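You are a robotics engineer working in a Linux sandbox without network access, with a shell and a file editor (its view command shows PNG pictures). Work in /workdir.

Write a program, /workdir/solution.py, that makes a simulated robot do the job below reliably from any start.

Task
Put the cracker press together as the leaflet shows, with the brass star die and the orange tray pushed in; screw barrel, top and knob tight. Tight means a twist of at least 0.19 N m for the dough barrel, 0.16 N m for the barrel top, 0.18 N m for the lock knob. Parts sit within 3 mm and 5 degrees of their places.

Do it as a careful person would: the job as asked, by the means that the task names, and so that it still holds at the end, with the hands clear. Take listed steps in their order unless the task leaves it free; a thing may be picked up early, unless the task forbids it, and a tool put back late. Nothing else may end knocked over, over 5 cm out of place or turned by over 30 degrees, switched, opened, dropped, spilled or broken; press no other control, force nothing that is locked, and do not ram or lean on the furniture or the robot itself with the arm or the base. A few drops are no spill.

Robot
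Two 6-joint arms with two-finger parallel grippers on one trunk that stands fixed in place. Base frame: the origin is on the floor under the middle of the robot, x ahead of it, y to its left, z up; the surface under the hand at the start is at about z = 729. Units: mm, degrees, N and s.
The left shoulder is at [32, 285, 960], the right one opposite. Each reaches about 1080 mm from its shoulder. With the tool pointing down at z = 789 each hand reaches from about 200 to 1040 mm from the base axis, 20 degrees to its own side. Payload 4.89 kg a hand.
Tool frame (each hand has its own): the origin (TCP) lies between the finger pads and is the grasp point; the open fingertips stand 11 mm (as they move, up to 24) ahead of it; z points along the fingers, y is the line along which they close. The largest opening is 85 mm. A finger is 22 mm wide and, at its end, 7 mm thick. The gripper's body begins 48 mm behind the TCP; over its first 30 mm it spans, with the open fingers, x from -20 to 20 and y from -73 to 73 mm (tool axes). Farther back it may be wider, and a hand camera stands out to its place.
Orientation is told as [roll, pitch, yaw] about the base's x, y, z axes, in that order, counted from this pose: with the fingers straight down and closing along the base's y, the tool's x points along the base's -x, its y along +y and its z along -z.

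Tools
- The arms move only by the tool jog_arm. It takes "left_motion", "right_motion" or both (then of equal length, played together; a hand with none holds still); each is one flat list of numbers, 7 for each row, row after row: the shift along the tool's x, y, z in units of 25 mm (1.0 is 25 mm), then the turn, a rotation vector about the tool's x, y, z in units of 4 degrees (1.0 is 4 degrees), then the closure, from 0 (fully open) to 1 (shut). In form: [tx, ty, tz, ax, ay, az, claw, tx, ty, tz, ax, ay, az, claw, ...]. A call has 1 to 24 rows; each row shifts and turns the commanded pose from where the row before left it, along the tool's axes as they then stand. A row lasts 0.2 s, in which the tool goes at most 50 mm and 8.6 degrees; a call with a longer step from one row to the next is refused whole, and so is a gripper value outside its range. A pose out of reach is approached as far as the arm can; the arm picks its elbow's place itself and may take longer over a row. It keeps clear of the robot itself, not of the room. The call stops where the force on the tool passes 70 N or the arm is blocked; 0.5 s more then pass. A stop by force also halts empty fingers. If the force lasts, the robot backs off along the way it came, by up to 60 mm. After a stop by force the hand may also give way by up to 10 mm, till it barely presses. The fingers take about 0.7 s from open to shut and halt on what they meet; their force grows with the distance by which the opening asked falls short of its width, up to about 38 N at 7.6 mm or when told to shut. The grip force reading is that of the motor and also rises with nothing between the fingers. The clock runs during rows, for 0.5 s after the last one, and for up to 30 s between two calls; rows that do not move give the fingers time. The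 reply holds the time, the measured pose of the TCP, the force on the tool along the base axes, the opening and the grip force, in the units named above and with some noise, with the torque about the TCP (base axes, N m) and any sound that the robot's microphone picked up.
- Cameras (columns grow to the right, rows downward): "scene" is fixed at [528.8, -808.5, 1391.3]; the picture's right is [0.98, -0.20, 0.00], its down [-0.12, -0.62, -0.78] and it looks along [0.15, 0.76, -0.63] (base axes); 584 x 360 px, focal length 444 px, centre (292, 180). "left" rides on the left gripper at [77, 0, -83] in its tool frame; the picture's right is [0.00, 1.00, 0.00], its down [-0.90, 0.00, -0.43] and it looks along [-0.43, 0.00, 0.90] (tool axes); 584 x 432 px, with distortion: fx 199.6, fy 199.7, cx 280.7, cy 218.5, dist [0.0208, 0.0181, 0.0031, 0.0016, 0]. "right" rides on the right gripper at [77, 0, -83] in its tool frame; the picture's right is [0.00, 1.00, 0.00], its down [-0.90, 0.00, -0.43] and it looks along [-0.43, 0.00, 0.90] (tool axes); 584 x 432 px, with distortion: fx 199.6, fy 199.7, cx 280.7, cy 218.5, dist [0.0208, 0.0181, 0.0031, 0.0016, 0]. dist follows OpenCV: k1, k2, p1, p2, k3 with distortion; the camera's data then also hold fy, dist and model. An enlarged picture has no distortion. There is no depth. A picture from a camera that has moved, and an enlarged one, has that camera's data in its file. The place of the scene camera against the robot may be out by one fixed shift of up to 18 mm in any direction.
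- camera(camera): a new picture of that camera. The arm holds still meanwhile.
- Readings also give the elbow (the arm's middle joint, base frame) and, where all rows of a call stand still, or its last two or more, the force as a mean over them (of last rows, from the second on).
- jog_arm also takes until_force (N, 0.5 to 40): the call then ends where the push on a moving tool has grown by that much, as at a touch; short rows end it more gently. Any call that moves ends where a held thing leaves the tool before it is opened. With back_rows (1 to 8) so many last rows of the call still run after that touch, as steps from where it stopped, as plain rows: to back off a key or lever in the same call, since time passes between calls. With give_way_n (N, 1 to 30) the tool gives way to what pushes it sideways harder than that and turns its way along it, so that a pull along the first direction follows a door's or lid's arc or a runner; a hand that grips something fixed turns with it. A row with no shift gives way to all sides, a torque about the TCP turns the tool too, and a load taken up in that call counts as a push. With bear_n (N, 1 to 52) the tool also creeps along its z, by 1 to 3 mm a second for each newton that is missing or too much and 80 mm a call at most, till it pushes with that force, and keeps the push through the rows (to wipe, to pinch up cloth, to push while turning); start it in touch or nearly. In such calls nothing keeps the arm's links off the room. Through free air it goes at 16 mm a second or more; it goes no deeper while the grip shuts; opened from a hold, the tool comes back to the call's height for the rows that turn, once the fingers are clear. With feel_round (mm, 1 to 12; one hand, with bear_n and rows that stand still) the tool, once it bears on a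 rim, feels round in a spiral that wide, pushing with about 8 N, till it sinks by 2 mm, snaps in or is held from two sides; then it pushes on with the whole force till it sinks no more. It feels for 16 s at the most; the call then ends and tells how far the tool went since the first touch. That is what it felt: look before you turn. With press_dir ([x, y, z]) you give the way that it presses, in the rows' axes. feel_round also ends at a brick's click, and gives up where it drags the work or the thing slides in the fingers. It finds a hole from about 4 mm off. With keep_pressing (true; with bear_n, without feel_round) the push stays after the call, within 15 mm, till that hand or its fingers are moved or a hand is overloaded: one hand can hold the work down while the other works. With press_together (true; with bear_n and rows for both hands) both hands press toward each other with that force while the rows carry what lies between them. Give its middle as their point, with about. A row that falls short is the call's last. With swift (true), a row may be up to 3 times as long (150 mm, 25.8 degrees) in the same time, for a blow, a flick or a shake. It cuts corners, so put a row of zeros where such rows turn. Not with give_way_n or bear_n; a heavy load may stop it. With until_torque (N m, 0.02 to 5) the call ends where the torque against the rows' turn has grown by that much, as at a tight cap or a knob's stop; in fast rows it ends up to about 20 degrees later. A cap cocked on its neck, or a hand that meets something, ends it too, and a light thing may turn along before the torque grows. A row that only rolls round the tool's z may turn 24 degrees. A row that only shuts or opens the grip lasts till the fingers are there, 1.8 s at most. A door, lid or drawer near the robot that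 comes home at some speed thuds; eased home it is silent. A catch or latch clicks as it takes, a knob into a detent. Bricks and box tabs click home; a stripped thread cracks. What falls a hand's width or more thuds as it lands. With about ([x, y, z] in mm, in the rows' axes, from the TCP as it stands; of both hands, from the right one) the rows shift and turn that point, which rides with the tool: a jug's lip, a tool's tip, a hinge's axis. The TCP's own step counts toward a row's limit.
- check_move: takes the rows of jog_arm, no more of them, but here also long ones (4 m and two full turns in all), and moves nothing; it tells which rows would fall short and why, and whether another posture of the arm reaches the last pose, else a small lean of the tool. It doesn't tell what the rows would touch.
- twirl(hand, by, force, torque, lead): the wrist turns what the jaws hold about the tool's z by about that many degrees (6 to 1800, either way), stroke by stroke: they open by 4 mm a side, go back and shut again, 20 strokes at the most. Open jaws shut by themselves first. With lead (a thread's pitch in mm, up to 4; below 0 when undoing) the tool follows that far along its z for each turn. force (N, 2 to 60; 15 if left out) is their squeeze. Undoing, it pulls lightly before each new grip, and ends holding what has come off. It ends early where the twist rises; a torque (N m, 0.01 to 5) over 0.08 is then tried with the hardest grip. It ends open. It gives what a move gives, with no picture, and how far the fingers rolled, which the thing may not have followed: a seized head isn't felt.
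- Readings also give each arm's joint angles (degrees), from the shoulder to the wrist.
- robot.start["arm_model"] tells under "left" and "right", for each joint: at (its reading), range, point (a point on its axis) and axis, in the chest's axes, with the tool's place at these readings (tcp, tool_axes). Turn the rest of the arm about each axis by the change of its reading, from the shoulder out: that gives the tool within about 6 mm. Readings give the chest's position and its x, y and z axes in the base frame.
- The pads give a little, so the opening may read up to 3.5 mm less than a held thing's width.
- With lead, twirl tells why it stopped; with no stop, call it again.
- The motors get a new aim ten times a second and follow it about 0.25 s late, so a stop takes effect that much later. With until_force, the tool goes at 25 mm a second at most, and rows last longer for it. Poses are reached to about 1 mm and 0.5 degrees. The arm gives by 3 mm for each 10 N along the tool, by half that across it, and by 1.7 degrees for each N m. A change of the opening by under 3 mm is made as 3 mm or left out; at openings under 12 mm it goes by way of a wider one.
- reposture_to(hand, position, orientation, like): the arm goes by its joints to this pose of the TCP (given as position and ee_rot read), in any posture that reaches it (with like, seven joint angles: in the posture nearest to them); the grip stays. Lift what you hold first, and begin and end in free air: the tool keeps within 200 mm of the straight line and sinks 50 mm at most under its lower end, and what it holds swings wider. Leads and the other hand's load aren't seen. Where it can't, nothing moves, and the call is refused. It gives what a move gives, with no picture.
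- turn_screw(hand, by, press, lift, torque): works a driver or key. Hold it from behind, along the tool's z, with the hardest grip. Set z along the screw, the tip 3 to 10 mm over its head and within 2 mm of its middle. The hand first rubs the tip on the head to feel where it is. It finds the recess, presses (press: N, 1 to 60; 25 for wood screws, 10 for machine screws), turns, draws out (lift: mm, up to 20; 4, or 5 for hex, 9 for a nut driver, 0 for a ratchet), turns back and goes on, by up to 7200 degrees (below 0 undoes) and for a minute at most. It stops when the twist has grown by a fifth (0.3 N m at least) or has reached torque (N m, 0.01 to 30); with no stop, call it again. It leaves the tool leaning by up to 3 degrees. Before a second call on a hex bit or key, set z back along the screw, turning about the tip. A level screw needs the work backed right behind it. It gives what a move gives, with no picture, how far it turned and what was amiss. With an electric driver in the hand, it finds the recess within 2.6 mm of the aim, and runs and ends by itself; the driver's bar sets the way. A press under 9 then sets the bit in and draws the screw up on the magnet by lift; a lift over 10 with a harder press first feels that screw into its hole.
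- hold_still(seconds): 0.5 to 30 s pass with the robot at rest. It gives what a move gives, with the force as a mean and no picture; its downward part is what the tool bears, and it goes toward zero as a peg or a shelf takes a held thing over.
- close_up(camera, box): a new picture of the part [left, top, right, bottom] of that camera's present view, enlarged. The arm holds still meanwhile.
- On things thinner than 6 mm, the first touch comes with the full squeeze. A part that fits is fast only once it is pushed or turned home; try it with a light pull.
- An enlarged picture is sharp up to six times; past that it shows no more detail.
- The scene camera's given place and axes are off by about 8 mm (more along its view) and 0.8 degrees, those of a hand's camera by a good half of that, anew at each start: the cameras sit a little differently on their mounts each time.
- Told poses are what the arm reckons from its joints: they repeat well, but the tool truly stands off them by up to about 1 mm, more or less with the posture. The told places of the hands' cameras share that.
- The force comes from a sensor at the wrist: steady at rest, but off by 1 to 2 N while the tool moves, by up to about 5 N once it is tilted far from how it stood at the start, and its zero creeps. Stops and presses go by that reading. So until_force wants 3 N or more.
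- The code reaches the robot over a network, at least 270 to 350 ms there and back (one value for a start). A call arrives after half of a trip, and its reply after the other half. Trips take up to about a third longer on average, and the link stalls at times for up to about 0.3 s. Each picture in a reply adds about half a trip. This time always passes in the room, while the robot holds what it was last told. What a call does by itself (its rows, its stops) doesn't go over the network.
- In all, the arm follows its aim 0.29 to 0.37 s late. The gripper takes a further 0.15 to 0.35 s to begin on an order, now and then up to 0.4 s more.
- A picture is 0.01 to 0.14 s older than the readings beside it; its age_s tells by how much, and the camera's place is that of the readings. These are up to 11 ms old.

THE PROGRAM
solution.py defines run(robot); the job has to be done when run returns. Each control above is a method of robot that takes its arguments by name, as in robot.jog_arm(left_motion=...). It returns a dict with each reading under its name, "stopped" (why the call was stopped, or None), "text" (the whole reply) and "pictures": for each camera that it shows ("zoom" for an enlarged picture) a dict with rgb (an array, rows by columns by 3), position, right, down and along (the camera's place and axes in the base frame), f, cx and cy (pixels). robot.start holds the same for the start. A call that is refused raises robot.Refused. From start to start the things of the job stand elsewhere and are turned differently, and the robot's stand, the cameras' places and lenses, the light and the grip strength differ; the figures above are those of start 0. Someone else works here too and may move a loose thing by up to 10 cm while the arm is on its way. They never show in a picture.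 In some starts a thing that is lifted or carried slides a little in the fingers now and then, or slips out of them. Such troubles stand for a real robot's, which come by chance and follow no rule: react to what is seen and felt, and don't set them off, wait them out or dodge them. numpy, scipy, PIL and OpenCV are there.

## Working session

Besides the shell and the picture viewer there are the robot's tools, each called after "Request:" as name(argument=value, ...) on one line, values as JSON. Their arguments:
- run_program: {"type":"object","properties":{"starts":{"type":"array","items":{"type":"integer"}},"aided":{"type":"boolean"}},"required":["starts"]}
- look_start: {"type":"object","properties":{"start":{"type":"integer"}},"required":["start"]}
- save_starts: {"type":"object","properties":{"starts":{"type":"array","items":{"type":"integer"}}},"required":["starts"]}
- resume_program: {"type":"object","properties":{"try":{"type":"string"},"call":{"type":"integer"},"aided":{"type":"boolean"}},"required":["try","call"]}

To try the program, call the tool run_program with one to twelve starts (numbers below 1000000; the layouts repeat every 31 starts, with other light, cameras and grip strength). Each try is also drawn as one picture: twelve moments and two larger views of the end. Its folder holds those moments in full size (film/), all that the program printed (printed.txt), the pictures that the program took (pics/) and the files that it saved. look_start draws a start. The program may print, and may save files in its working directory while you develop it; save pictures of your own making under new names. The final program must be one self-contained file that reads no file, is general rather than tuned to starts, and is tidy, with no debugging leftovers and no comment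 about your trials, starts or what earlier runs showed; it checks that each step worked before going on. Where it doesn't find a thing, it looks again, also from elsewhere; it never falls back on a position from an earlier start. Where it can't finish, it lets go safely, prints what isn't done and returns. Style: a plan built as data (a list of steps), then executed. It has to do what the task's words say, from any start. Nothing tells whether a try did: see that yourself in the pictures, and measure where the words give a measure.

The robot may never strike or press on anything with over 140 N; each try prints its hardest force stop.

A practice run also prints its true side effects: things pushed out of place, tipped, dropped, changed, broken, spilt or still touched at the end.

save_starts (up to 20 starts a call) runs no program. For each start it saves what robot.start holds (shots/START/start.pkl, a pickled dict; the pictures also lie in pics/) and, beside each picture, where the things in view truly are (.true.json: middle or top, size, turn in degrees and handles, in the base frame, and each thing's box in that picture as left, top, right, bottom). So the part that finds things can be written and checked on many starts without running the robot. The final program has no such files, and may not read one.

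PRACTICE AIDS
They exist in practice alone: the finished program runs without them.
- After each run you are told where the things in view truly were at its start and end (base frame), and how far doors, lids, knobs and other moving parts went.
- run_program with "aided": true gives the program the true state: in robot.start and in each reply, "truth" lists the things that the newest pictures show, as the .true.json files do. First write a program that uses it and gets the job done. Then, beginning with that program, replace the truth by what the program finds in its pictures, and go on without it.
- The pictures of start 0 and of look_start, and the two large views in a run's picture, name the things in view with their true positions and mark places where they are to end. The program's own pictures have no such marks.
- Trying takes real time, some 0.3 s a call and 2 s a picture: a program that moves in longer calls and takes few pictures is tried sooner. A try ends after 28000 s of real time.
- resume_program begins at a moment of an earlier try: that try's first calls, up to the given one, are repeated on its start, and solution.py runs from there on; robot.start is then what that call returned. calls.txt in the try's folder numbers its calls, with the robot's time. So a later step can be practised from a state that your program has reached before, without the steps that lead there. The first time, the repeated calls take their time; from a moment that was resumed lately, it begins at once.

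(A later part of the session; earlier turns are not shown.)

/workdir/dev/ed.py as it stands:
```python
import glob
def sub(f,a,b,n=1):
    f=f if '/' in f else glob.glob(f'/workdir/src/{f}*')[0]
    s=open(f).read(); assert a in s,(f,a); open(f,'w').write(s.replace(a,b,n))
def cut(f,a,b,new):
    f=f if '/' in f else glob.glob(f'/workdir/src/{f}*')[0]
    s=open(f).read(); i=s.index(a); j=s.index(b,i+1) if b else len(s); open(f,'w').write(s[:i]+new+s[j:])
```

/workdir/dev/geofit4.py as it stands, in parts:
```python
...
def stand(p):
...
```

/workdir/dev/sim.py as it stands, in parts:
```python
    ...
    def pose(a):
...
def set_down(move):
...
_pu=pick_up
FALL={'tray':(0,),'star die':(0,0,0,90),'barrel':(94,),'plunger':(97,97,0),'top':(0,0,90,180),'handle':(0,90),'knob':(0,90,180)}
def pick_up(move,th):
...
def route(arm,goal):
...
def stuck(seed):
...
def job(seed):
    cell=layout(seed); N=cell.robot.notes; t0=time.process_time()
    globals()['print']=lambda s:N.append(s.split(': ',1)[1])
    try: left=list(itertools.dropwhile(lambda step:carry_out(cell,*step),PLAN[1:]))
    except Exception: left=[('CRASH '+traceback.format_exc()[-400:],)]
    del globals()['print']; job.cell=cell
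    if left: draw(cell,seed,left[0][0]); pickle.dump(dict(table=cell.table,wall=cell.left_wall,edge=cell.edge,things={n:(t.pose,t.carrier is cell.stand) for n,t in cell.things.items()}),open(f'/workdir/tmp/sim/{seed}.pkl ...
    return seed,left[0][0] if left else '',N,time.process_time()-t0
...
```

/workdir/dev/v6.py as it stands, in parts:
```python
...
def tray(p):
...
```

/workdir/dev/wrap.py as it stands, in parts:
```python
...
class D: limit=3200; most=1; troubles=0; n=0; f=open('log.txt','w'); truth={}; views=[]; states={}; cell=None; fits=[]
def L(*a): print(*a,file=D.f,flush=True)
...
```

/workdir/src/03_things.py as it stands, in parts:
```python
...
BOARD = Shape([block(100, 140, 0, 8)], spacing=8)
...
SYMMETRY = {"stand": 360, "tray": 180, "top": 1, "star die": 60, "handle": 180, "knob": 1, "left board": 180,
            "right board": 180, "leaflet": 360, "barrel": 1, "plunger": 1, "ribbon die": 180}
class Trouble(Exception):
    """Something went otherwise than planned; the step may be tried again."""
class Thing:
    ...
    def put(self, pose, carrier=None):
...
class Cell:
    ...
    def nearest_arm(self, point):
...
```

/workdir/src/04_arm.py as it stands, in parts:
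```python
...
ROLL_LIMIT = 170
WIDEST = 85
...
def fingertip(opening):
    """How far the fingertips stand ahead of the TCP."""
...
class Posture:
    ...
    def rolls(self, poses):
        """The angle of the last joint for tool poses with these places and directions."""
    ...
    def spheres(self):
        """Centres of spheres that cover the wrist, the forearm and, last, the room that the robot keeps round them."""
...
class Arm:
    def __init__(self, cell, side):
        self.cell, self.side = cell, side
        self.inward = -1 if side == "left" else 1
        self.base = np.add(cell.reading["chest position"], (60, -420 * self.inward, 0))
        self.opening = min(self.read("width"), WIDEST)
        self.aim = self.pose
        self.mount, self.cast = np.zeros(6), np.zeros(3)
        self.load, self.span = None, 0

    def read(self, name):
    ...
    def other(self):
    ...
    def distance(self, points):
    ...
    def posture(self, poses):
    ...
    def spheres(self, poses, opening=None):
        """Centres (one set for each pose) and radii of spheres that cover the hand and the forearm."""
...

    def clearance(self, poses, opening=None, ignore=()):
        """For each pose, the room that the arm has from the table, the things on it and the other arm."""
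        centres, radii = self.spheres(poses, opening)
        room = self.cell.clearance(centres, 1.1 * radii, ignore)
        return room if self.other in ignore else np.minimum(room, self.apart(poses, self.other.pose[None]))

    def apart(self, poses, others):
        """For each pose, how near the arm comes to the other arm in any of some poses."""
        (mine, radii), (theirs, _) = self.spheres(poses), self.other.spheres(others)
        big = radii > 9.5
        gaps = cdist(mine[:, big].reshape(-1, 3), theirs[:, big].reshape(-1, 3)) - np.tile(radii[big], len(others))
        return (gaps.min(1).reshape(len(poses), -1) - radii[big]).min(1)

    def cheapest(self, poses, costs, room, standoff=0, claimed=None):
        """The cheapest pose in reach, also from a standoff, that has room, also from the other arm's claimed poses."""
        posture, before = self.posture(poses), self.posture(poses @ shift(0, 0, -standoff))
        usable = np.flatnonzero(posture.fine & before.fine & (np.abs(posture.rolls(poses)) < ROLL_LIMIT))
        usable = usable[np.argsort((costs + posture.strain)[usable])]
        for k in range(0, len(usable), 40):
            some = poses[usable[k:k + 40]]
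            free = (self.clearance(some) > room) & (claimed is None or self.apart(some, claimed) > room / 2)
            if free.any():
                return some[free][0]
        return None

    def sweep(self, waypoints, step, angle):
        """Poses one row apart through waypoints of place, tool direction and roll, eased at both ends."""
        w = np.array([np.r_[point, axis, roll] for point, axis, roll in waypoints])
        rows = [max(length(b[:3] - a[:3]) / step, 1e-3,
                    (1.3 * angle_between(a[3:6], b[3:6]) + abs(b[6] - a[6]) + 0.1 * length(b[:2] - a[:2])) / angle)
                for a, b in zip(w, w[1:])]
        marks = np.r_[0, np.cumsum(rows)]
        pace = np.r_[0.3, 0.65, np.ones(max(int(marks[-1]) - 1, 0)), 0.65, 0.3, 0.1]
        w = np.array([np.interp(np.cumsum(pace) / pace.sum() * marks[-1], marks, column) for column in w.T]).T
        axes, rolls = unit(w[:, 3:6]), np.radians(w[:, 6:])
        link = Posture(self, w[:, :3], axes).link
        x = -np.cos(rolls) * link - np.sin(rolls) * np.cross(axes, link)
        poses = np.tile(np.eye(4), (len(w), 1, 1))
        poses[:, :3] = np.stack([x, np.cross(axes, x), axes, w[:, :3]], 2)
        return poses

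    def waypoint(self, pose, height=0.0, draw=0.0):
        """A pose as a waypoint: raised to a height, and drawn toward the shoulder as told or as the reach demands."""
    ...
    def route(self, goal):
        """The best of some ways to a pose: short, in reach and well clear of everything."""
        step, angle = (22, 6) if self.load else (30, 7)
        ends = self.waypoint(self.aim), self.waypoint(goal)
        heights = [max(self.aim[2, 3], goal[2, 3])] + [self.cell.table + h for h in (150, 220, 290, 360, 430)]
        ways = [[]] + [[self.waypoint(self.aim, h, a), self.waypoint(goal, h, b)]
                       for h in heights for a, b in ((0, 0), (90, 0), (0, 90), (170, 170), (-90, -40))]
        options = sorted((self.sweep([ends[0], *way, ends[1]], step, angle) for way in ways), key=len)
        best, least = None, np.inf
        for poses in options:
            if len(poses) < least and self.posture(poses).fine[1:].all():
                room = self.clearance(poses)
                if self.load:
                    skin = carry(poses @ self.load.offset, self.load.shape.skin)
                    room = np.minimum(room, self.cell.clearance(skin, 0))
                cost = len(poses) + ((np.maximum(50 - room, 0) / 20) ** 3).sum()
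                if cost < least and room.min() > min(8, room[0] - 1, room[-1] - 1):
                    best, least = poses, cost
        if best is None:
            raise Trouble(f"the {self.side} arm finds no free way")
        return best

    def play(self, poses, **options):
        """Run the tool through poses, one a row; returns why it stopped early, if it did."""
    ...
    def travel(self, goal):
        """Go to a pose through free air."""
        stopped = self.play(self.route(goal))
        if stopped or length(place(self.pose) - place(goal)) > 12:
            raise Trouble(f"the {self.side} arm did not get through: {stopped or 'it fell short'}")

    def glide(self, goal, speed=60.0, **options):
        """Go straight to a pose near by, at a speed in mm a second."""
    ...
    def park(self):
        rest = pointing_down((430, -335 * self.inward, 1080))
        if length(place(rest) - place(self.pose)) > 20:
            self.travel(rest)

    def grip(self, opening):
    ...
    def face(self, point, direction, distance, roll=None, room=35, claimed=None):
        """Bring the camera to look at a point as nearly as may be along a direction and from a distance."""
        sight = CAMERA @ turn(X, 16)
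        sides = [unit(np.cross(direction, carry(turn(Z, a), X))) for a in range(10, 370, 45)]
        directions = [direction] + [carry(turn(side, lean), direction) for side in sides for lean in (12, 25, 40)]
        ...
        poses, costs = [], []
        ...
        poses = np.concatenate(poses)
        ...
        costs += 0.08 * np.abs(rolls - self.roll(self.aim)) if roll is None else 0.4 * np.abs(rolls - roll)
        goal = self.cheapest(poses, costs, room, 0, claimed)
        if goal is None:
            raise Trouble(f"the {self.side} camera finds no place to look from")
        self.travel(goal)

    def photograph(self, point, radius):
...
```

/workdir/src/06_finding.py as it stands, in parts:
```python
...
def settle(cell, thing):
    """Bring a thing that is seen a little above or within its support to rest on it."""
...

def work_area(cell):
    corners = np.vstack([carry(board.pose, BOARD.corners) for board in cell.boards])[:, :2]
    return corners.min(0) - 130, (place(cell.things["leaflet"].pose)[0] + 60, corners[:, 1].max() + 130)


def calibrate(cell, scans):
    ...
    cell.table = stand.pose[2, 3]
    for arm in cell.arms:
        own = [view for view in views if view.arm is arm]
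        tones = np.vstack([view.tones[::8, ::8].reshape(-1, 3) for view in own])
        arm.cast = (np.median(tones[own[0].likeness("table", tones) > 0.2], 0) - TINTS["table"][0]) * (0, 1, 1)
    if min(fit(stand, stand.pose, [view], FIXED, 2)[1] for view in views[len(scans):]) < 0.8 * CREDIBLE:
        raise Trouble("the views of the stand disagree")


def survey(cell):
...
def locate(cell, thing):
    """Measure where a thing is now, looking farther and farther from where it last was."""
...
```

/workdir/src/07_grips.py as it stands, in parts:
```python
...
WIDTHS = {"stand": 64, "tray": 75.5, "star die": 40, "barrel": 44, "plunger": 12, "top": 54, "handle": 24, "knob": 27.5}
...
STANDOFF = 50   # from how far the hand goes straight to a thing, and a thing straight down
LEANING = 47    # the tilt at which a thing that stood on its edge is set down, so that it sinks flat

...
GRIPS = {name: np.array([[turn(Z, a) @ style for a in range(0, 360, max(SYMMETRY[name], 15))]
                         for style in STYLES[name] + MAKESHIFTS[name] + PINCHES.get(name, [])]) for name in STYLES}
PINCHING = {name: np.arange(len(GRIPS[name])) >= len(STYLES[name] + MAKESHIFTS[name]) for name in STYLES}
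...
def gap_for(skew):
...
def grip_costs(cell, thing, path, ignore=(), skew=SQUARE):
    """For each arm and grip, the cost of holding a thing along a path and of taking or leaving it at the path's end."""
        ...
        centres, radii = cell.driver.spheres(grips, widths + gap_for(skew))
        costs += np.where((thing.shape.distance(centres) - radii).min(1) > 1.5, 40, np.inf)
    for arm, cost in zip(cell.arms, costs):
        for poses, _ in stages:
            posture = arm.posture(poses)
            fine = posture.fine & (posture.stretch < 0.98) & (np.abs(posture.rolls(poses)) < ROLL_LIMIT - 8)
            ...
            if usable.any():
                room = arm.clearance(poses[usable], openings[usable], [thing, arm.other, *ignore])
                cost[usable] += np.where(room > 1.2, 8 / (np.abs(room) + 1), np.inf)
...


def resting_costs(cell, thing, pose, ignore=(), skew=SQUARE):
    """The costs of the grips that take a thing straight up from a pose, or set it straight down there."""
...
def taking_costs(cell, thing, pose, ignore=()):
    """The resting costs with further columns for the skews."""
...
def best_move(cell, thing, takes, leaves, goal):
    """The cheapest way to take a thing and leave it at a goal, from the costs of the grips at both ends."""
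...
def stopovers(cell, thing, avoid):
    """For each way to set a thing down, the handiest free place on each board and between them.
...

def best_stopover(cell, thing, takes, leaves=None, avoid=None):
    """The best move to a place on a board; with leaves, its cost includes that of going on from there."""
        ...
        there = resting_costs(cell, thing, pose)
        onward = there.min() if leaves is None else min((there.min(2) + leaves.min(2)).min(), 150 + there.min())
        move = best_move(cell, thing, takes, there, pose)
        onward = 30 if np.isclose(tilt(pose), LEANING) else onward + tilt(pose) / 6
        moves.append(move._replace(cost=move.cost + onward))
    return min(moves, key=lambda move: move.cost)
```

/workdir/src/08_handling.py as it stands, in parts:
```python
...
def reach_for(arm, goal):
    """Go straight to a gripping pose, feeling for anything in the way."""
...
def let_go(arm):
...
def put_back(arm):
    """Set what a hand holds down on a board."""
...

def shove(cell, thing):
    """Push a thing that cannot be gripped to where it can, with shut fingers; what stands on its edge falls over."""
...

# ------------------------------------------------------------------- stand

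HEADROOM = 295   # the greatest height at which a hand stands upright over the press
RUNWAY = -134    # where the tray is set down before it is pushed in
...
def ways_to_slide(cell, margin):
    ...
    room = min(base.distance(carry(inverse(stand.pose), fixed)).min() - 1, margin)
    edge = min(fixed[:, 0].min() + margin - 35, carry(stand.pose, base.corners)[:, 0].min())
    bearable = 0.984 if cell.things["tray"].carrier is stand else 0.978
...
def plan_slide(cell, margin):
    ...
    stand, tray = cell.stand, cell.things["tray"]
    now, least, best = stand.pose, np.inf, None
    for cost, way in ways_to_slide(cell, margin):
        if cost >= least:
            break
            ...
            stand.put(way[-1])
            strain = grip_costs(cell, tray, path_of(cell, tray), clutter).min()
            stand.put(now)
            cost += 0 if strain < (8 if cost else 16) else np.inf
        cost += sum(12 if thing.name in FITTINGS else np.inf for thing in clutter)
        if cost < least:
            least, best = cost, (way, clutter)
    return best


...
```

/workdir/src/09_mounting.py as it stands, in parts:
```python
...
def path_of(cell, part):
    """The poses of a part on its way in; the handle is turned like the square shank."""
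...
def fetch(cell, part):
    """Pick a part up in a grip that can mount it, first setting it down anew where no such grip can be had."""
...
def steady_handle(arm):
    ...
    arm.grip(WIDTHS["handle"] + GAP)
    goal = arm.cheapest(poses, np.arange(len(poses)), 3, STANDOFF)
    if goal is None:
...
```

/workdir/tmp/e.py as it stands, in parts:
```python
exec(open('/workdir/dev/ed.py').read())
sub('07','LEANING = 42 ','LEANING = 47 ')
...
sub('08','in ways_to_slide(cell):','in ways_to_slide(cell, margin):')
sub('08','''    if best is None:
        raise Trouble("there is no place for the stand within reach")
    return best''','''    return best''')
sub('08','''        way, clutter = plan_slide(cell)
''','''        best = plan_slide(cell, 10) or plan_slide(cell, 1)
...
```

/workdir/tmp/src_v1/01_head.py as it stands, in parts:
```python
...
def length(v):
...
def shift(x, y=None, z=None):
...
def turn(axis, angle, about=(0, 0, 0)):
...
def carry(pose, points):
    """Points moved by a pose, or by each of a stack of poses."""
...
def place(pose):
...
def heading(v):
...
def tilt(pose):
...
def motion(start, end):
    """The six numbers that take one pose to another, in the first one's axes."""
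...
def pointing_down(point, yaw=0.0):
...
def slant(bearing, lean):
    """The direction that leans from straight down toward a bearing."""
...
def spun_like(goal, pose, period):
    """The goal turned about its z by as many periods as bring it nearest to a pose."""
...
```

```bash
cd /workdir && python - <<'E'
exec(open('dev/ed.py').read())
cut('08','def shove(cell, thing):','\n\n# ------------------------------------------------------------------- stand','''def pushed(thing, point, way):
    """The poses that a thing goes through while a point of it is pushed along a way."""
    poses = [thing.pose]
    for contact in point + np.arange(0, SHOVE, 5)[:, None] * way:
        lever = np.cross(Z, contact - carry(poses[-1], thing.shape.middle))
        spin = 5 * lever @ way / (lever @ lever + (thing.shape.radius / 2) ** 2)
        poses.append(shift(5 * way) @ turn(Z, np.degrees(spin), contact) @ poses[-1])
    return np.array(poses)


def ways_to_shove(arm, thing):
    """Pushes that keep a thing off the others and the table's edge: where the hand starts, its way and the outcome."""
    cell, points = arm.cell, carry(thing.pose, thing.shape.points) - thing.middle
    for bearing, aside in itertools.product(range(0, 360, 20), (0, -0.6, 0.6)):
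        way, side = slant(bearing, 90), slant(bearing + 90, 90)
        extent = (points @ side).max()
        met = points[np.abs(points @ side - aside * extent) < 11]
        contact = thing.middle + aside * extent * side + (met @ way).min(initial=0) * way + points[:, 2].min() * Z
        poses = pushed(thing, contact, way)
        skins = carry(poses, thing.shape.skin)
        safe = way[0] > 0 or skins[..., 0].min() > front_of_boards(cell) + 20
        if safe and (extent > 35 or not aside) and cell.clearance(skins, 0, [thing]).min() > -3:
            hands = np.array([pointing_down(contact - 20 * way + (rise + lean / 6) * Z, arm.bearing(contact))
                              @ turn(Y, -lean) @ turn(Z, roll) @ shift(0, 0, -fingertip(0))
                              for rise in (3.5, 11) for lean in (0, 20, 35, 50) for roll in (0, 90)])
            ends = shift((SHOVE + 10) * way) @ hands
            hands = hands[arm.posture(ends).fine & (arm.clearance(ends, 0, [thing]) > 2)]
            hand = arm.cheapest(hands, np.arange(len(hands)), 2, STANDOFF) if len(hands) else None
            if hand is not None:
                yield hand, way, poses[-1]


def shove(cell, thing):
    """Push a thing that cannot be gripped, with shut fingers, to where it can or else toward the middle of a board."""
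    def cost(pose):
        astray = min(length(carry(pose, thing.shape.middle) - board.middle) for board in cell.boards)
        return min(taking_costs(cell, thing, pose).min(), 150) + astray / 3 + cell.chance.uniform(0, 10)

    arm = cell.nearest_arm(thing.middle)
    arm.other.park()
    arm.grip(0)
    options = list(ways_to_shove(arm, thing))
    if not options:
        raise Trouble(f"there is no way to get at the {thing.name}")
    hand, way, outcome = min(options, key=lambda option: cost(option[2]))
    arm.travel(hand @ shift(0, 0, -STANDOFF))
    reach_for(arm, hand)
    if not arm.glide(shift((SHOVE + 10) * way) @ hand, 15, until_force=5):
        thing.put(outcome)
    arm.glide(arm.aim @ shift(0, 0, -STANDOFF))
''')
sub('07','LEANING = 47 ','SHOVE = 45      # how far a thing is pushed that cannot be gripped\nLEANING = 47 ')
sub('06','''def work_area(cell):
    corners = np.vstack([carry(board.pose, BOARD.corners) for board in cell.boards])[:, :2]
''','''def front_of_boards(cell):
    return min(carry(board.pose, BOARD.corners)[:, 0].min() for board in cell.boards)


def work_area(cell):
    corners = np.vstack([carry(board.pose, BOARD.corners) for board in cell.boards])[:, :2]
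''')
sub('08','edge = min(fixed[:, 0].min() + margin - 35,','edge = min(front_of_boards(cell) + margin - 35,')
E
V=1 python dev/sim.py 35,63,32,6,
```

```text
35 FAIL put the handle on the shank | shove ('handle', 21, 972, (0, 'right board')) x8; there is no way to get at the handle x8
63 FAIL slide the tray in | .down knob; .moved top; .moved tray x3; .take tray l160; .down tray x23; .take tray l156 x23; .take tray l159; the tray cannot be brought into a fitting grip x2; .slip tray 0 x2
32 FAIL set the barrel on the ring | .slip barrel 94 x3; NOWAY insert.watch.face [ 430.  335. 1080.] z[-0.  0. -1.] r8 s0.54 c60 > [476.  27. 900.] z[ 0.93 -0.2  -0.29] r76 s0.42 c52 wall 622; the left arm finds no free way; .down barrel; NOWAY carry_out.free_hands.park [631. 211. 853.] z[ 0.61 -0.35 -0.71] r76 s0.89 c-4 > [ 430. -335. 1080.] z[ 0.  0. -1.] r-8 s0.54 c60 wall 622 x5; NOWAY study.look_round.park [631. 211. 853.] z[ 0.61 -0.35 -0.71] r76 s0.89 c-4 > [ 430. -335. 1080.] z[ 0.  0. -1.] r-8 s0.54 c60 wall 622 x4; the right arm finds no free way x4
6 FAIL set the barrel on the ring | .slip tray 0; .down tray; NOWAY insert.watch.face [ 430.  335. 1080.] z[ 0. -0. -1.] r8 s0.54 c60 > [482.  27. 916.] z[ 0.95 -0.04 -0.32] r116 s0.45 c60 wall 596; the left arm finds no free way; .down barrel; NOWAY carry_out.free_hands.park [621. 220. 860.] z[ 0.61 -0.35 -0.71] r-102 s0.89 c-12 > [ 430. -335. 1080.] z[ 0.  0. -1.] r-8 s0.54 c60 wall 596 x8; NOWAY study.look_round.park [621. 220. 860.] z[ 0.61 -0.35 -0.71] r-102 s0.89 c-12 > [ 430. -335. 1080.] z[ 0.  0. -1.] r-8 s0.54 c60 wall 596 x7; the right arm finds no free way x7
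4 of 4 failed; cpu 12.4 25.0
```

View /workdir/tmp/a.png

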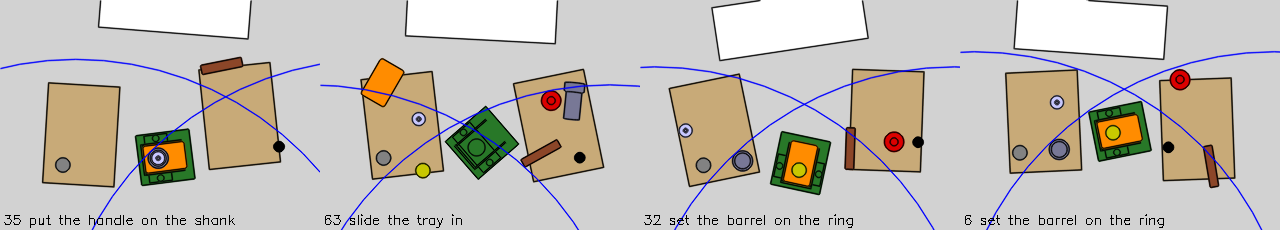

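```bash
cd /workdir && cat > /tmp/d1.py <<'E'
__name__='x'
exec(open('/workdir/dev/sim.py').read())
cell=stuck(35); th=cell.things['handle']; arm=cell.arms[1]; arm.grip(0)
print(th.middle, cell.clearance(carry(th.pose,th.shape.skin),0,[th]))
for lean in (0,20,35,50,60,70):
  for d in (0,30,-30):
    tips=th.middle+d*X
    H=np.array([pointing_down(tips+(0,0,lean/6+3), arm.bearing(tips))@turn(Y,-lean)@turn(Z,r)@shift(0,0,-fingertip(0)) for r in (0,90)])
    print(lean,d,arm.posture(H).stretch[0].round(3),arm.posture(H).fine,arm.posture(H@shift(0,0,-50)).stretch[0].round(3),arm.clearance(H,0,[th]))
print(len(list(ways_to_shove(arm,th))))
E
python /tmp/d1.py
```

```text
[941.48  11.45 742.57] 0.47584114158678403
0 0 1.069 [False False] 1.075 [9.11 9.11]
0 30 1.103 [False False] 1.108 [17.11 17.11]
0 -30 1.036 [False False] 1.042 [9.11 9.11]
20 0 0.962 [ True  True] 0.943 [ 9.15 10.35]
20 30 0.996 [False False] 0.977 [17.15 18.35]
20 -30 0.929 [ True  True] 0.91 [ 9.15 10.35]
35 0 0.902 [ True  True] 0.865 [ 9.16 11.17]
35 30 0.936 [ True  True] 0.898 [17.16 19.17]
35 -30 0.869 [ True  True] 0.831 [ 9.16 11.17]
50 0 0.869 [ True  True] 0.816 [ 4.08 12.23]
50 30 0.902 [ True  True] 0.85 [ 4.08 17.89]
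50 -30 0.836 [ True  True] 0.783 [ 4.08 12.23]
60 0 0.864 [ True  True] 0.805 [-28.13 -28.13]
60 30 0.897 [ True  True] 0.838 [-28.26 -28.26]
60 -30 0.832 [ True  True] 0.772 [-20.43 -20.43]
70 0 0.875 [ True  True] 0.812 [-66.42 -66.42]
70 30 0.907 [ True  True] 0.845 [-68.73 -68.73]
70 -30 0.843 [ True  True] 0.78 [-56.66 -56.66]
22
```

```bash
cd /workdir && python - <<'E'
exec(open('dev/ed.py').read())
sub('08','''    arm = cell.nearest_arm(thing.middle)
    arm.other.park()
    arm.grip(0)
    options = list(ways_to_shove(arm, thing))
    if not options:
        raise Trouble(f"there is no way to get at the {thing.name}")
    hand, way, outcome = min(options, key=lambda option: cost(option[2]))
''','''    for arm in cell.arms:
        arm.park()
        arm.grip(0)
    options = [(arm, *push) for arm in cell.arms for push in ways_to_shove(arm, thing)]
    if not options:
        raise Trouble(f"there is no way to get at the {thing.name}")
    arm, hand, way, outcome = min(options, key=lambda option: cost(option[-1]))
''')
E
V=1 python dev/sim.py 35,
cat > /tmp/d2.py <<'E'
__name__='x'
exec(open('/workdir/dev/sim.py').read())
_r=Arm.route
def r2(self,goal):
    try: return _r(self,goal)
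    except Trouble:
        print('other',place(self.other.pose),self.other.pose[:3,2],'stand',place(self.cell.stand.pose))
        P=self.posture(goal[None]); print('goal',place(goal),goal[:3,2],P.stretch,P.link,P.wrist)
        ends = self.waypoint(self.aim), self.waypoint(goal)
        heights = [max(self.aim[2, 3], goal[2, 3])] + [self.cell.table + h for h in (150, 290, 430)]
        ways = [[]] + [[self.waypoint(self.aim, h, a), self.waypoint(goal, h, b)] for h in heights for a, b in ((0, 0), (90, 0), (-90, -40),(-90,-120))]
        for way in ways:
            p=self.sweep([ends[0],*way,ends[1]],30,7); P=self.posture(p)
            print(len(p),P.fine.mean().round(2),P.stretch.min().round(3),self.clearance(p).min().round())
        sys.exit()
Arm.route=r2
job(int(sys.argv[1]))
E
sed -i "s/    globals()\['print'\]=lambda s:N.append(s.split(': ',1)\[1\])/    import builtins; globals()['print']=lambda s,*a:N.append(s.split(': ',1)[1]) if sys._getframe(1).f_code.co_name=='carry_out' else builtins.print(s,*a)/" dev/sim.py
python /tmp/d2.py 32; python /tmp/d2.py 6
```

```text
35 ok | shove ('handle', 21, 972, (0, 'right board')); .take handle l82 skew; .down handle
0 of 1 failed; cpu 10.0 10.0
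other [668.17  19.28 924.07] [ 0.38 -0.59 -0.71] stand [670.99  14.93 724.88]
goal [475.92  27.31 900.02] [ 0.93 -0.2  -0.29] [0.42] [[ 0.25 -0.22  0.94]] [[249.79  76.07 971.09]]
31 0.45 0.309 7.0
37 0.73 0.379 -71.0
41 0.63 0.357 -66.0
40 1.0 0.424 -107.0
42 1.0 0.424 -119.0
31 0.45 0.309 7.0
35 0.4 0.276 28.0
36 0.75 0.374 -47.0
39 1.0 0.424 -80.0
35 0.57 0.348 -48.0
39 0.51 0.323 -36.0
38 1.0 0.406 -73.0
41 1.0 0.424 -103.0
42 1.0 0.412 -66.0
44 1.0 0.412 -66.0
44 1.0 0.422 -90.0
45 1.0 0.424 -121.0
other [729.54  35.31 930.87] [ 0.47 -0.53 -0.71] stand [732.97  31.42 731.69]
goal [481.84  27.3  915.53] [ 0.95 -0.04 -0.32] [0.45] [[ 0.3  -0.3   0.91]] [[252.81  36.62 993.13]]
37 0.51 0.343 6.0
42 1.0 0.41 -72.0
46 0.76 0.386 -72.0
45 1.0 0.453 -95.0
47 1.0 0.453 -105.0
37 0.51 0.343 6.0
40 0.45 0.311 32.0
41 1.0 0.406 -44.0
45 1.0 0.453 -70.0
40 0.72 0.382 -26.0
44 0.59 0.357 -24.0
44 1.0 0.439 -68.0
46 1.0 0.453 -102.0
48 1.0 0.448 -91.0
50 1.0 0.448 -91.0
49 1.0 0.453 -97.0
51 1.0 0.453 -107.0
```

```bash
cd /workdir && python - <<'E'
exec(open('dev/ed.py').read())
sub('04','''        self.opening = min(self.read("width"), WIDEST)
''','''        self.rest = pointing_down((430, -335 * self.inward, 1080))
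        self.opening = min(self.read("width"), WIDEST)
''')
sub('04','''        rest = pointing_down((430, -335 * self.inward, 1080))
        if length(place(rest) - place(self.pose)) > 20:
            self.travel(rest)
''','''        if length(place(self.rest) - place(self.pose)) > 20:
            self.travel(self.rest)
''')
cut('04','    def clearance(self, poses, opening=None, ignore=()):','    def apart(','''    def clearance(self, poses, opening=None, ignore=(), parked=False):
        """For each pose, the room that the arm has from the table, the things and the other arm, as it is or parked."""
        centres, radii = self.spheres(poses, opening)
        other = self.other.rest if parked else self.other.pose
        return np.minimum(self.cell.clearance(centres, 1.1 * radii, ignore), self.apart(poses, other[None]))

''')
cut('04','    def cheapest(','    def sweep(','''    def choices(self, poses, costs, room, standoff=0, claimed=None):
        """Cheapest first, the poses in reach, also from a standoff, that have room, also from the other arm's claim."""
        posture, before = self.posture(poses), self.posture(poses @ shift(0, 0, -standoff))
        usable = np.flatnonzero(posture.fine & before.fine & (np.abs(posture.rolls(poses)) < ROLL_LIMIT))
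        usable = usable[np.argsort((costs + posture.strain)[usable])]
        for k in range(0, len(usable), 40):
            some = poses[usable[k:k + 40]]
            yield from some[(self.clearance(some) > room) & (claimed is None or self.apart(some, claimed) > room / 2)]

''')
sub('04','"""The best of some ways to a pose: short, in reach and well clear of everything."""','"""The best, if any, of some ways to a pose: short, in reach and well clear of everything."""')
sub('04','''        if best is None:
            raise Trouble(f"the {self.side} arm finds no free way")
        return best
''','''        return best
''')
sub('04','''        stopped = self.play(self.route(goal))
''','''        way = self.route(goal)
        if way is None:
            raise Trouble(f"the {self.side} arm finds no free way")
        stopped = self.play(way)
''')
sub('04','''        goal = self.cheapest(poses, costs, room, 0, claimed)
        if goal is None:
            raise Trouble(f"the {self.side} camera finds no place to look from")
        self.travel(goal)
''','''        for goal in itertools.islice(self.choices(poses, costs, room, 0, claimed), 0, 400, 20):
            if self.route(goal) is not None:
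                return self.travel(goal)
        raise Trouble(f"the {self.side} camera finds no place to look from")
''')
sub('08','''            hands = hands[arm.posture(ends).fine & (arm.clearance(ends, 0, [thing]) > 2)]
            hand = arm.cheapest(hands, np.arange(len(hands)), 2, STANDOFF) if len(hands) else None
            if hand is not None:
''','''            hands = hands[arm.posture(ends).fine & (arm.clearance(ends, 0, [thing]) > 2)]
            for hand in itertools.islice(arm.choices(hands, np.arange(len(hands)), 2, STANDOFF), 1):
''')
sub('09','goal = arm.cheapest(poses, np.arange(len(poses)), 3, STANDOFF)','goal = next(arm.choices(poses, np.arange(len(poses)), 3, STANDOFF), None)')
sub('07','[thing, arm.other, *ignore])','[thing, *ignore], parked=True)')
sub('07','''    for arm, cost in zip(cell.arms, costs):
''','''    for arm, cost in zip(cell.arms, costs):
        cost += 6 * np.maximum(-arm.inward * stages[0][0][:, 1, 2], 0)
''')
open('src/07_grips.py','a').write('''

def obtainable(cell, thing):
    """For each arm, whether it can take a thing, where it lies or from a stopover."""
    takes = np.isfinite(taking_costs(cell, thing, thing.pose)).any(2)
    later = [np.isfinite(resting_costs(cell, thing, pose)).any(2) for pose in stopovers(cell, thing, None)]
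    return np.any([takes] + [there for there in later if (takes & there).any()], (0, 2))
''')
sub('08','''    now, least, best = stand.pose, np.inf, None
''','''    now, least, best = stand.pose, np.inf, None
    able = np.ones(2, bool) if tray.pose is None or tray.carrier else obtainable(cell, tray)
''')
sub('08','''clutter).min()
            stand.put(now)
            cost += 0 if strain < (8 if cost else 16) else np.inf
''','''clutter).min((1, 2))
            stand.put(now)
            cost += np.where(strain < (8 if cost else 16), 40 * (able < able.max()), np.inf).min()
''')
E
V=1 python dev/sim.py 63,32,6,27, ; time python dev/sim.py 0 50
```

```text
63 FAIL slide the tray in | .down knob; .moved top; .moved tray x3; .take tray l160; .down tray x23; .take tray l156 x23; .take tray l159; the tray cannot be brought into a fitting grip x2; .slip tray 0 x2
32 ok | .slip barrel 94 x3
6 ok | .slip tray 0; .down tray; .slip plunger 0; .slip top 90; .slip top 0; .moved top
27 ok | .take plunger l112 skew; .down plunger; .slip top 0
1 of 4 failed; cpu 22.4 34.0
12 ok | HIT -2 free_hands.let_go.grip
35 ok | shove ('handle', 21, 972, (0, 'right board'))
0 of 50 failed; cpu 18.3 30.0
real	7m52.119s
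user	15m11.242s
sys	0m4.694s
```

```bash
cd /workdir && cat > /tmp/d1.py <<'E'
__name__='x'
exec(open('/workdir/dev/sim.py').read())
cell=stuck(63); th=cell.things['tray']
print(th.middle,obtainable(cell,th))
leaves=grip_costs(cell,th,path_of(cell,th)); print(leaves.min(2)[:,~PINCHING['tray']].round(0)); print(leaves.min(2)[:,PINCHING['tray']].min(1))
takes=taking_costs(cell,th,th.pose); print(takes.min((1,2)))
for p in stopovers(cell,th,None):
    t=resting_costs(cell,th,p); print(place(p).round(),round(heading(p[:3,0])),t.min((1,2)),(t.min(2)+takes.min(2)).min(1),(t.min(2)+leaves.min(2))[:,~PINCHING['tray']].min(1))
E
python /tmp/d1.py
```

```text
[965.83 216.39 749.08] [ True  True]
[[inf inf inf inf inf inf inf inf inf inf inf inf inf inf inf inf inf inf inf inf inf inf inf inf inf inf inf inf inf inf inf inf inf inf inf inf inf inf inf inf inf inf inf inf inf inf]
 [ 7.  7. inf inf inf inf inf inf inf inf inf inf inf inf inf inf inf inf inf inf inf inf inf inf inf inf inf inf inf inf inf inf inf inf inf inf inf inf inf inf inf inf inf inf inf inf]]
[  inf 28.46]
[2.67  inf]
[950. 133. 740.] 0 [17.37   inf] [22.46   inf] [inf inf]
[924. 190. 740.] 30 [2.72  inf] [5.39  inf] [inf inf]
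[943. -26. 732.] 30 [33.86 26.91] [60.99   inf] [inf inf]
[901. 208. 740.] 60 [2.11  inf] [5.3 inf] [inf inf]
[882. 206. 740.] 90 [ 2.8  19.24] [5.62  inf] [inf inf]
[862. 203. 740.] 120 [3.21 9.7 ] [13.64   inf] [inf inf]
[921. 210. 740.] 150 [9.77  inf] [17.34   inf] [inf inf]
```

```bash
cd /workdir && python - <<'E'
exec(open('dev/ed.py').read())
sub('07','"""For each arm, whether it can take a thing, where it lies or from a stopover."""','"""For each arm and style of grip, whether a thing can be taken so, where it lies or from a stopover."""')
sub('07','if (takes & there).any()], (0, 2))','if (takes & there).any()], 0)')
sub('08','able = np.ones(2, bool) if','able = True if')
sub('08','clutter).min((1, 2))','clutter).min(2)')
sub('08','40 * (able < able.max())','40 * (able < np.any(able))')
sub('07','''        onward = there.min() if leaves is None else min((there.min(2) + leaves.min(2)).min(), 150 + there.min())
        move = best_move(cell, thing, takes, there, pose)
''','''        move = best_move(cell, thing, takes, there, pose)
        onward = there.min() if leaves is None else onward_cost(there.min(2), leaves.min(2))
''')
sub('07','def best_stopover(','''def onward_cost(takes, leaves):
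    """The cost of going on from a stopover: in one grip, with one arm, or anyhow."""
    return min((takes + leaves).min(), 100 + (takes.min(1) + leaves.min(1)).min(), 150 + takes.min())


def best_stopover(''')
E
V=1 python dev/sim.py 63,12, ; (PM=0.2 PS=0.25 python dev/sim.py 50 100 > tmp/sim1.txt 2>&1 &)
cat > dev/side.py <<'E'
D.limit=6000; D.most=8
def upset(cell,name):
    part=cell.things[name]; locate(cell,part); settle(cell,part)
    takes=resting_costs(cell,part,part.pose)
    if name!='handle':
        pit=np.degrees(np.arccos(-GRIPS[name][...,2,2])); takes=np.where(pit>34,takes,np.inf)
    move=best_move(cell,part,takes,takes,part.pose); arm=move.arm; m=part.middle
    pick_up(move,part); h=arm.aim
    if name=='handle': goals=[shift(0,0,-dz)@turn(part.pose[:3,0],a,part.middle)@h for a in(55,-55) for dz in (35,25,15)]; goals=[turn(Z,b,m)@g for g in goals for b in range(0,360,30)]
    else: goals=[shift(0,0,-dz)@turn(Z,b,m)@turn(h[:3,1],a,part.middle)@h for dz in (50-WIDTHS[name]/2+part.shape.height/2-1,25) for a in(90,-90) for b in cell.chance.permutation(12)*30]
    goal=next(arm.choices(np.array(goals),np.arange(len(goals)),0.5,50))
    arm.travel(shift(0,0,40)@goal); arm.glide(goal,15,until_force=4); let_go(arm)
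def refetch(cell,name):
    part=cell.things[name]; locate(cell,part); move=fetch(cell,part); L('!! FETCHED',name); put_back(move.arm)
def push(cell,name):
    part=cell.things[name]; locate(cell,part); settle(cell,part); P=part.pose; shove(cell,part); Q=part.pose; locate(cell,part)
    L('!! PUSH',name,*[(carry(p,part.shape.middle),round(heading(p[:3,2 if tilt(p)>60 else 0]))) for p in (P,Q,part.pose)])
def odd(cell,name,kind):
    part=cell.things[name]; locate(cell,part); settle(cell,part); takes=taking_costs(cell,part,part.pose); n=GRIPS[name].shape[1]
    if kind=='skew': takes[:,:,:n]=np.inf; takes[:,PINCHING[name]]=np.inf
    else: takes[:,~PINCHING[name]]=np.inf
    takes+=cell.chance.uniform(0,8,takes.shape)
    move=best_stopover(cell,part,takes); L('!! ODD',name,kind,move.cost)
    if not np.isfinite(move.cost): return
    pick_up(move,part); set_down(move); locate(cell,part); L('!! DOWN',name,motion(spun_like(move.goal,part.pose,SYMMETRY[name]),part.pose))
PLAN=PLAN[:1]+[('stand',position_stand),('pinch tray',odd,'tray','pinch')]+[(f'skew {n}',odd,n,'skew') for n in('handle','barrel','tray','star die','knob','top')]+[(f'push {n} {k}',push,n) for k,n in enumerate(('handle','handle','barrel','knob'))]
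PLAN0=PLAN
E
python dev/mk.py dev/side.py
```

```text
63 ok | .down knob; .moved stand
12 ok | .moved barrel; .slip plunger 97; .take plunger l140; .down plunger; .take plunger l126 skew; .slip plunger 0; .slip top 180; .take top r62; .down top
0 of 2 failed; cpu 26.9 32.0
```

Request:
run_program(starts=[3,29], aided=true)

```text
start 3: the program ran to its end; ended at 1171 s after 419 calls; force stops 0; side effects: none; picture: runs/048_start3/film.png
truly, at the start (base frame, mm): press stand middle [828.0, 33.0, 786.0], turned -9.0 degrees; catch tray middle [852.0, 342.0, 757.0], turned 155.0 degrees; star die middle [736.0, 241.0, 754.0], turned -99.0 degrees; plunger middle [822.0, 193.0, 813.0], turned 101.0 degrees; plunger handle middle [605.0, -295.0, 756.0], turned 60.0 degrees; dough barrel middle [876.0, -252.0, 769.0], turned -118.0 degrees; barrel top middle [612.0, -168.0, 759.0], turned -108.0 degrees; lock knob middle [791.0, -304.0, 756.0], turned -9.0 degrees; press parts board middle [726.0, -237.0, 744.0], turned -87.0 degrees; ribbon die middle [676.0, 313.0, 754.0], turned -68.0 degrees; brown mailer left inner wall middle [695.0, -507.0, 741.0], turned to 0.0 degrees (shut 90.0, open 0.0); brown mailer left wall top middle [696.0, -536.0, 741.0], turned to 0.0 degrees (shut 90.0, open 0.0); press parts board middle [764.0, 264.0, 744.0], turned -93.0 degrees; brown mailer left outer wall middle [696.0, -566.0, 741.0], turned to 0.0 degrees (shut 90.0, open 0.0); brown mailer left front ear middle [609.0, -570.0, 741.0], turned to -0.0 degrees (shut 90.0, open 0.0); brown mailer left back ear middle [782.0, -569.0, 741.0], turned to 0.0 degrees (shut 90.0, open 0.0)
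truly, at the end (base frame, mm): press stand middle [749.0, 61.0, 786.0], turned -11.0 degrees; catch tray middle [833.0, 289.0, 757.0], turned -35.0 degrees; star die middle [660.0, 210.0, 754.0], turned 158.0 degrees; plunger middle [822.0, 193.0, 813.0], turned 101.0 degrees; plunger handle middle [696.0, -243.0, 756.0], turned -20.0 degrees; dough barrel middle [666.0, -84.0, 790.0], turned -154.0 degrees; barrel top middle [622.0, -182.0, 759.0], turned -83.0 degrees; lock knob middle [681.0, -280.0, 756.0], turned -5.0 degrees; ribbon die middle [676.0, 313.0, 754.0], turned -68.0 degrees; brown mailer left front ear middle [609.0, -570.0, 741.0], turned to -0.0 degrees (shut 90.0, open 0.0)
truly, parts that move: brown mailer left inner wall turns from 90 (shut) to 0 (open) degrees: 0 at the start, 0 to 0 on the way, 0 at the end; brown mailer left wall top turns from 90 (shut) to 0 (open) degrees: 0 at the start, 0 to 0 on the way, 0 at the end; brown mailer left outer wall turns from 90 (shut) to 0 (open) degrees: 0 at the start, 0 to 0 on the way, 0 at the end; brown mailer left front ear turns from 90 (shut) to 0 (open) degrees: -0 at the start, -0 to -0 on the way, -0 at the end; brown mailer left back ear turns from 90 (shut) to 0 (open) degrees: 0 at the start, 0 to 0 on the way, 0 at the end; brown mailer front wall turns from 90 (shut) to 0 (open) degrees: 0 at the start, 0 to 0 on the way, 0 at the end; brown mailer left lid wing turns from 90 (shut) to 0 (open) degrees: 0 at the start, 0 to 0 on the way, 0 at the end; brown mailer back wall turns from 90 (shut) to 0 (open) degrees: -0 at the start, -0 to -0 on the way, -0 at the end
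stand: the stand is no longer where it was
skew tray: the fingers did not close squarely on the tray
skew tray: the fingers did not close squarely on the tray
skew tray: the fingers did not close squarely on the tray
skew tray: the fingers did not close squarely on the tray
skew tray: the fingers did not close squarely on the tray
The press is assembled.

start 29: the program ran to its end; ended at 876 s after 338 calls; force stops 0; side effects: none; picture: runs/048_start29/film.png
truly, at the start (base frame, mm): press stand middle [660.0, -10.0, 771.0], turned -8.0 degrees; catch tray middle [715.0, 269.0, 742.0], turned 10.0 degrees; star die middle [851.0, 91.0, 736.0], turned -149.0 degrees; plunger middle [835.0, 230.0, 798.0], turned 108.0 degrees; plunger handle middle [604.0, -295.0, 741.0], turned 92.0 degrees; dough barrel middle [839.0, -233.0, 757.0], turned -4.0 degrees; barrel top middle [698.0, -205.0, 744.0], turned 85.0 degrees; lock knob middle [640.0, -135.0, 741.0], turned 154.0 degrees; ribbon die middle [610.0, 238.0, 739.0], turned -63.0 degrees; press parts board middle [702.0, 196.0, 729.0], turned -88.0 degrees; press parts board middle [718.0, -223.0, 729.0], turned -84.0 degrees; brown mailer left inner wall middle [684.0, -551.0, 726.0], turned to 0.0 degrees (shut 90.0, open 0.0); brown mailer left wall top middle [685.0, -580.0, 726.0], turned to 0.0 degrees (shut 90.0, open 0.0); brown mailer left front ear middle [600.0, -615.0, 726.0], turned to -0.0 degrees (shut 90.0, open 0.0); brown mailer left outer wall middle [686.0, -610.0, 726.0], turned to 0.0 degrees (shut 90.0, open 0.0); brown mailer left back ear middle [773.0, -610.0, 726.0], turned to 0.0 degrees (shut 90.0, open 0.0)
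truly, at the end (base frame, mm): press stand middle [642.0, -9.0, 771.0], turned -7.0 degrees; catch tray middle [796.0, 167.0, 742.0], turned 45.0 degrees; star die middle [851.0, 90.0, 736.0], turned -150.0 degrees; plunger middle [835.0, 230.0, 798.0], turned 108.0 degrees; plunger handle middle [790.0, -12.0, 733.0], turned 0.0 degrees; dough barrel middle [645.0, -293.0, 759.0], turned -58.0 degrees; barrel top middle [698.0, -205.0, 744.0], turned 85.0 degrees; lock knob middle [604.0, 134.0, 741.0], turned -101.0 degrees; ribbon die middle [610.0, 238.0, 739.0], turned -63.0 degrees
truly, parts that move: brown mailer left inner wall turns from 90 (shut) to 0 (open) degrees: 0 at the start, 0 to 0 on the way, 0 at the end; brown mailer left wall top turns from 90 (shut) to 0 (open) degrees: 0 at the start, 0 to 0 on the way, 0 at the end; brown mailer left front ear turns from 90 (shut) to 0 (open) degrees: -0 at the start, -0 to -0 on the way, -0 at the end; brown mailer left outer wall turns from 90 (shut) to 0 (open) degrees: 0 at the start, 0 to 0 on the way, 0 at the end; brown mailer left back ear turns from 90 (shut) to 0 (open) degrees: 0 at the start, 0 to 0 on the way, 0 at the end; brown mailer left lid wing turns from 90 (shut) to 0 (open) degrees: 0 at the start, 0 to 0 on the way, 0 at the end; brown mailer front wall turns from 90 (shut) to 0 (open) degrees: 0 at the start, 0 to 0 on the way, 0 at the end
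skew tray: the tray slipped out of the fingers
skew tray: the fingers did not close squarely on the tray
skew tray: the fingers did not close squarely on the tray
skew tray: the fingers did not close squarely on the tray
skew tray: the fingers did not close squarely on the tray
skew tray: the fingers did not close squarely on the tray
skew tray: the fingers did not close squarely on the tray
skew tray: the fingers did not close squarely on the tray
Not done: skew tray; skew star die; skew knob; skew top; push handle 0; push handle 1; push barrel 2; push knob 3
```

```bash
cd /workdir && for r in 048_start3 048_start29; do grep -h '^!!\|^==\|clasp' runs/$r/log.txt | sed 's/  */ /g; s/\[ /[/g' | awk '/clasp/{print "   clasp",$(NF-1),$NF; next} /^==/{next} {print}' | cut -c1-170 | paste -sd' ' | sed 's/!! ODD/\nODD/g; s/!! PUSH/\nPUSH/g; s/the fingers did not close squarely on the/NOTSQ/g'; done
```

```text
!! the stand is no longer where it was 
ODD tray pinch 46.88871611096095    clasp 2.9 35.5 !! DOWN tray [-0.3 0.3 -0.1 0. 0. 0. ] 
ODD handle skew 52.210556660498625    clasp 24.0 32.5 !! DOWN handle [-0.1 0.4 0.2 -0. 0. 0.6] 
ODD barrel skew 62.923405346739564    clasp 43.2 39.5 !! DOWN barrel [-2.6 -2.9 -2.6 0. -0. 0.5] 
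ODD tray skew 60.39714726586919    clasp 66.8 2.0 !! NOTSQ tray 
ODD tray skew 64.55164935067671    clasp 66.5 0.0 !! NOTSQ tray 
ODD tray skew 95.01538118746436    clasp 66.5 0.1 !! NOTSQ tray 
ODD tray skew 100.74088559456663    clasp 66.5 0.1 !! NOTSQ tray 
ODD tray skew 63.10202906902608    clasp the tool !! NOTSQ tray 
ODD tray skew inf 
ODD star die skew 48.09844089566081    clasp 39.1 38.7 !! DOWN star die [0.4 0.9 0.2 -0. 0. -21.5] 
ODD knob skew 51.89392964379317    clasp 28.1 32.0 !! DOWN knob [-2.3 6.9 -0.5 0. 0. -0.5] 
ODD top skew 51.99742466115378    clasp 54.0 39.1 !! DOWN top [-0.2 -0.9 -0.3 0. 0. 0.3] 
PUSH handle (array([723.1, -198. , 756.5]), 120) (array([715.3, -242.3, 756.5]), 120) (array([705.8, -222.1, 756.5]), 132) 
PUSH handle (array([705.6, -222.1, 756.5]), 132) (array([717. , -251.2, 756.5]), 158) (array([696.8, -242.2, 755.4]), 160) 
PUSH barrel (array([639.1, -43.7, 790.5]), -13) (array([661.6, -82.7, 790.5]), -13) (array([665.1, -82.9, 789.5]), 2) 
PUSH knob (array([644. , -254.1, 757. ]), -1) (array([686.3, -269.5, 757. ]), -1) (array([681.5, -279.3, 756.3]), -3) !! None
   clasp 27.2 44.0    clasp 63.6 36.1 
ODD tray pinch 46.78042812561276    clasp 2.8 40.1 !! DOWN tray [0.6 -0.2 -0.3 -0. 0. 0.1] 
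ODD handle skew 52.39662545735483    clasp 24.1 36.7 !! DOWN handle [0. -0.5 -0.1 0. -0. -0.1] 
ODD barrel skew 63.932505987615976    clasp 43.7 44.6 !! DOWN barrel [-0.2 -0. 0.3 0.3 0.2 -0.1] 
ODD tray skew 62.04625243871548    clasp 80.9 45.1 !! the tray slipped out of the fingers 
ODD tray skew 63.79850532575257    clasp 66.9 1.1 !! NOTSQ tray 
ODD tray skew 60.93649335432392    clasp 66.9 3.1 !! NOTSQ tray 
ODD tray skew 59.945311596380016    clasp 67.2 1.7 !! NOTSQ tray 
ODD tray skew 60.9224148367145    clasp the tool !! NOTSQ tray 
ODD tray skew 60.237935816445194    clasp the tool !! NOTSQ tray 
ODD tray skew 59.9229584211923    clasp 67.2 0.7 !! NOTSQ tray 
ODD tray skew 61.279773319573486    clasp the tool !! NOTSQ tray !! None
```

```bash
cd /workdir && python - <<'E'
exec(open('dev/ed.py').read())
sub('07','''        costs += np.where((thing.shape.distance(centres) - radii).min(1) > 1.5, 40, np.inf)
''','''        straddles = ((thing.shape.distance(centres) - radii).min(1) > 1.5) & (widths + gap_for(skew) < WIDEST)
        costs += np.where(straddles, 40, np.inf)
''')
cut('dev/side.py','PLAN=PLAN[:1]',None,'''PLAN=PLAN[:1]+[('stand',position_stand)]+[s for n in('handle','star die','knob','top') for s in((f'upset {n}',upset,n),(f'refetch {n}',refetch,n))]
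PLAN0=PLAN
''')
E
python dev/mk.py dev/side.py
```

```text
(no output)
```

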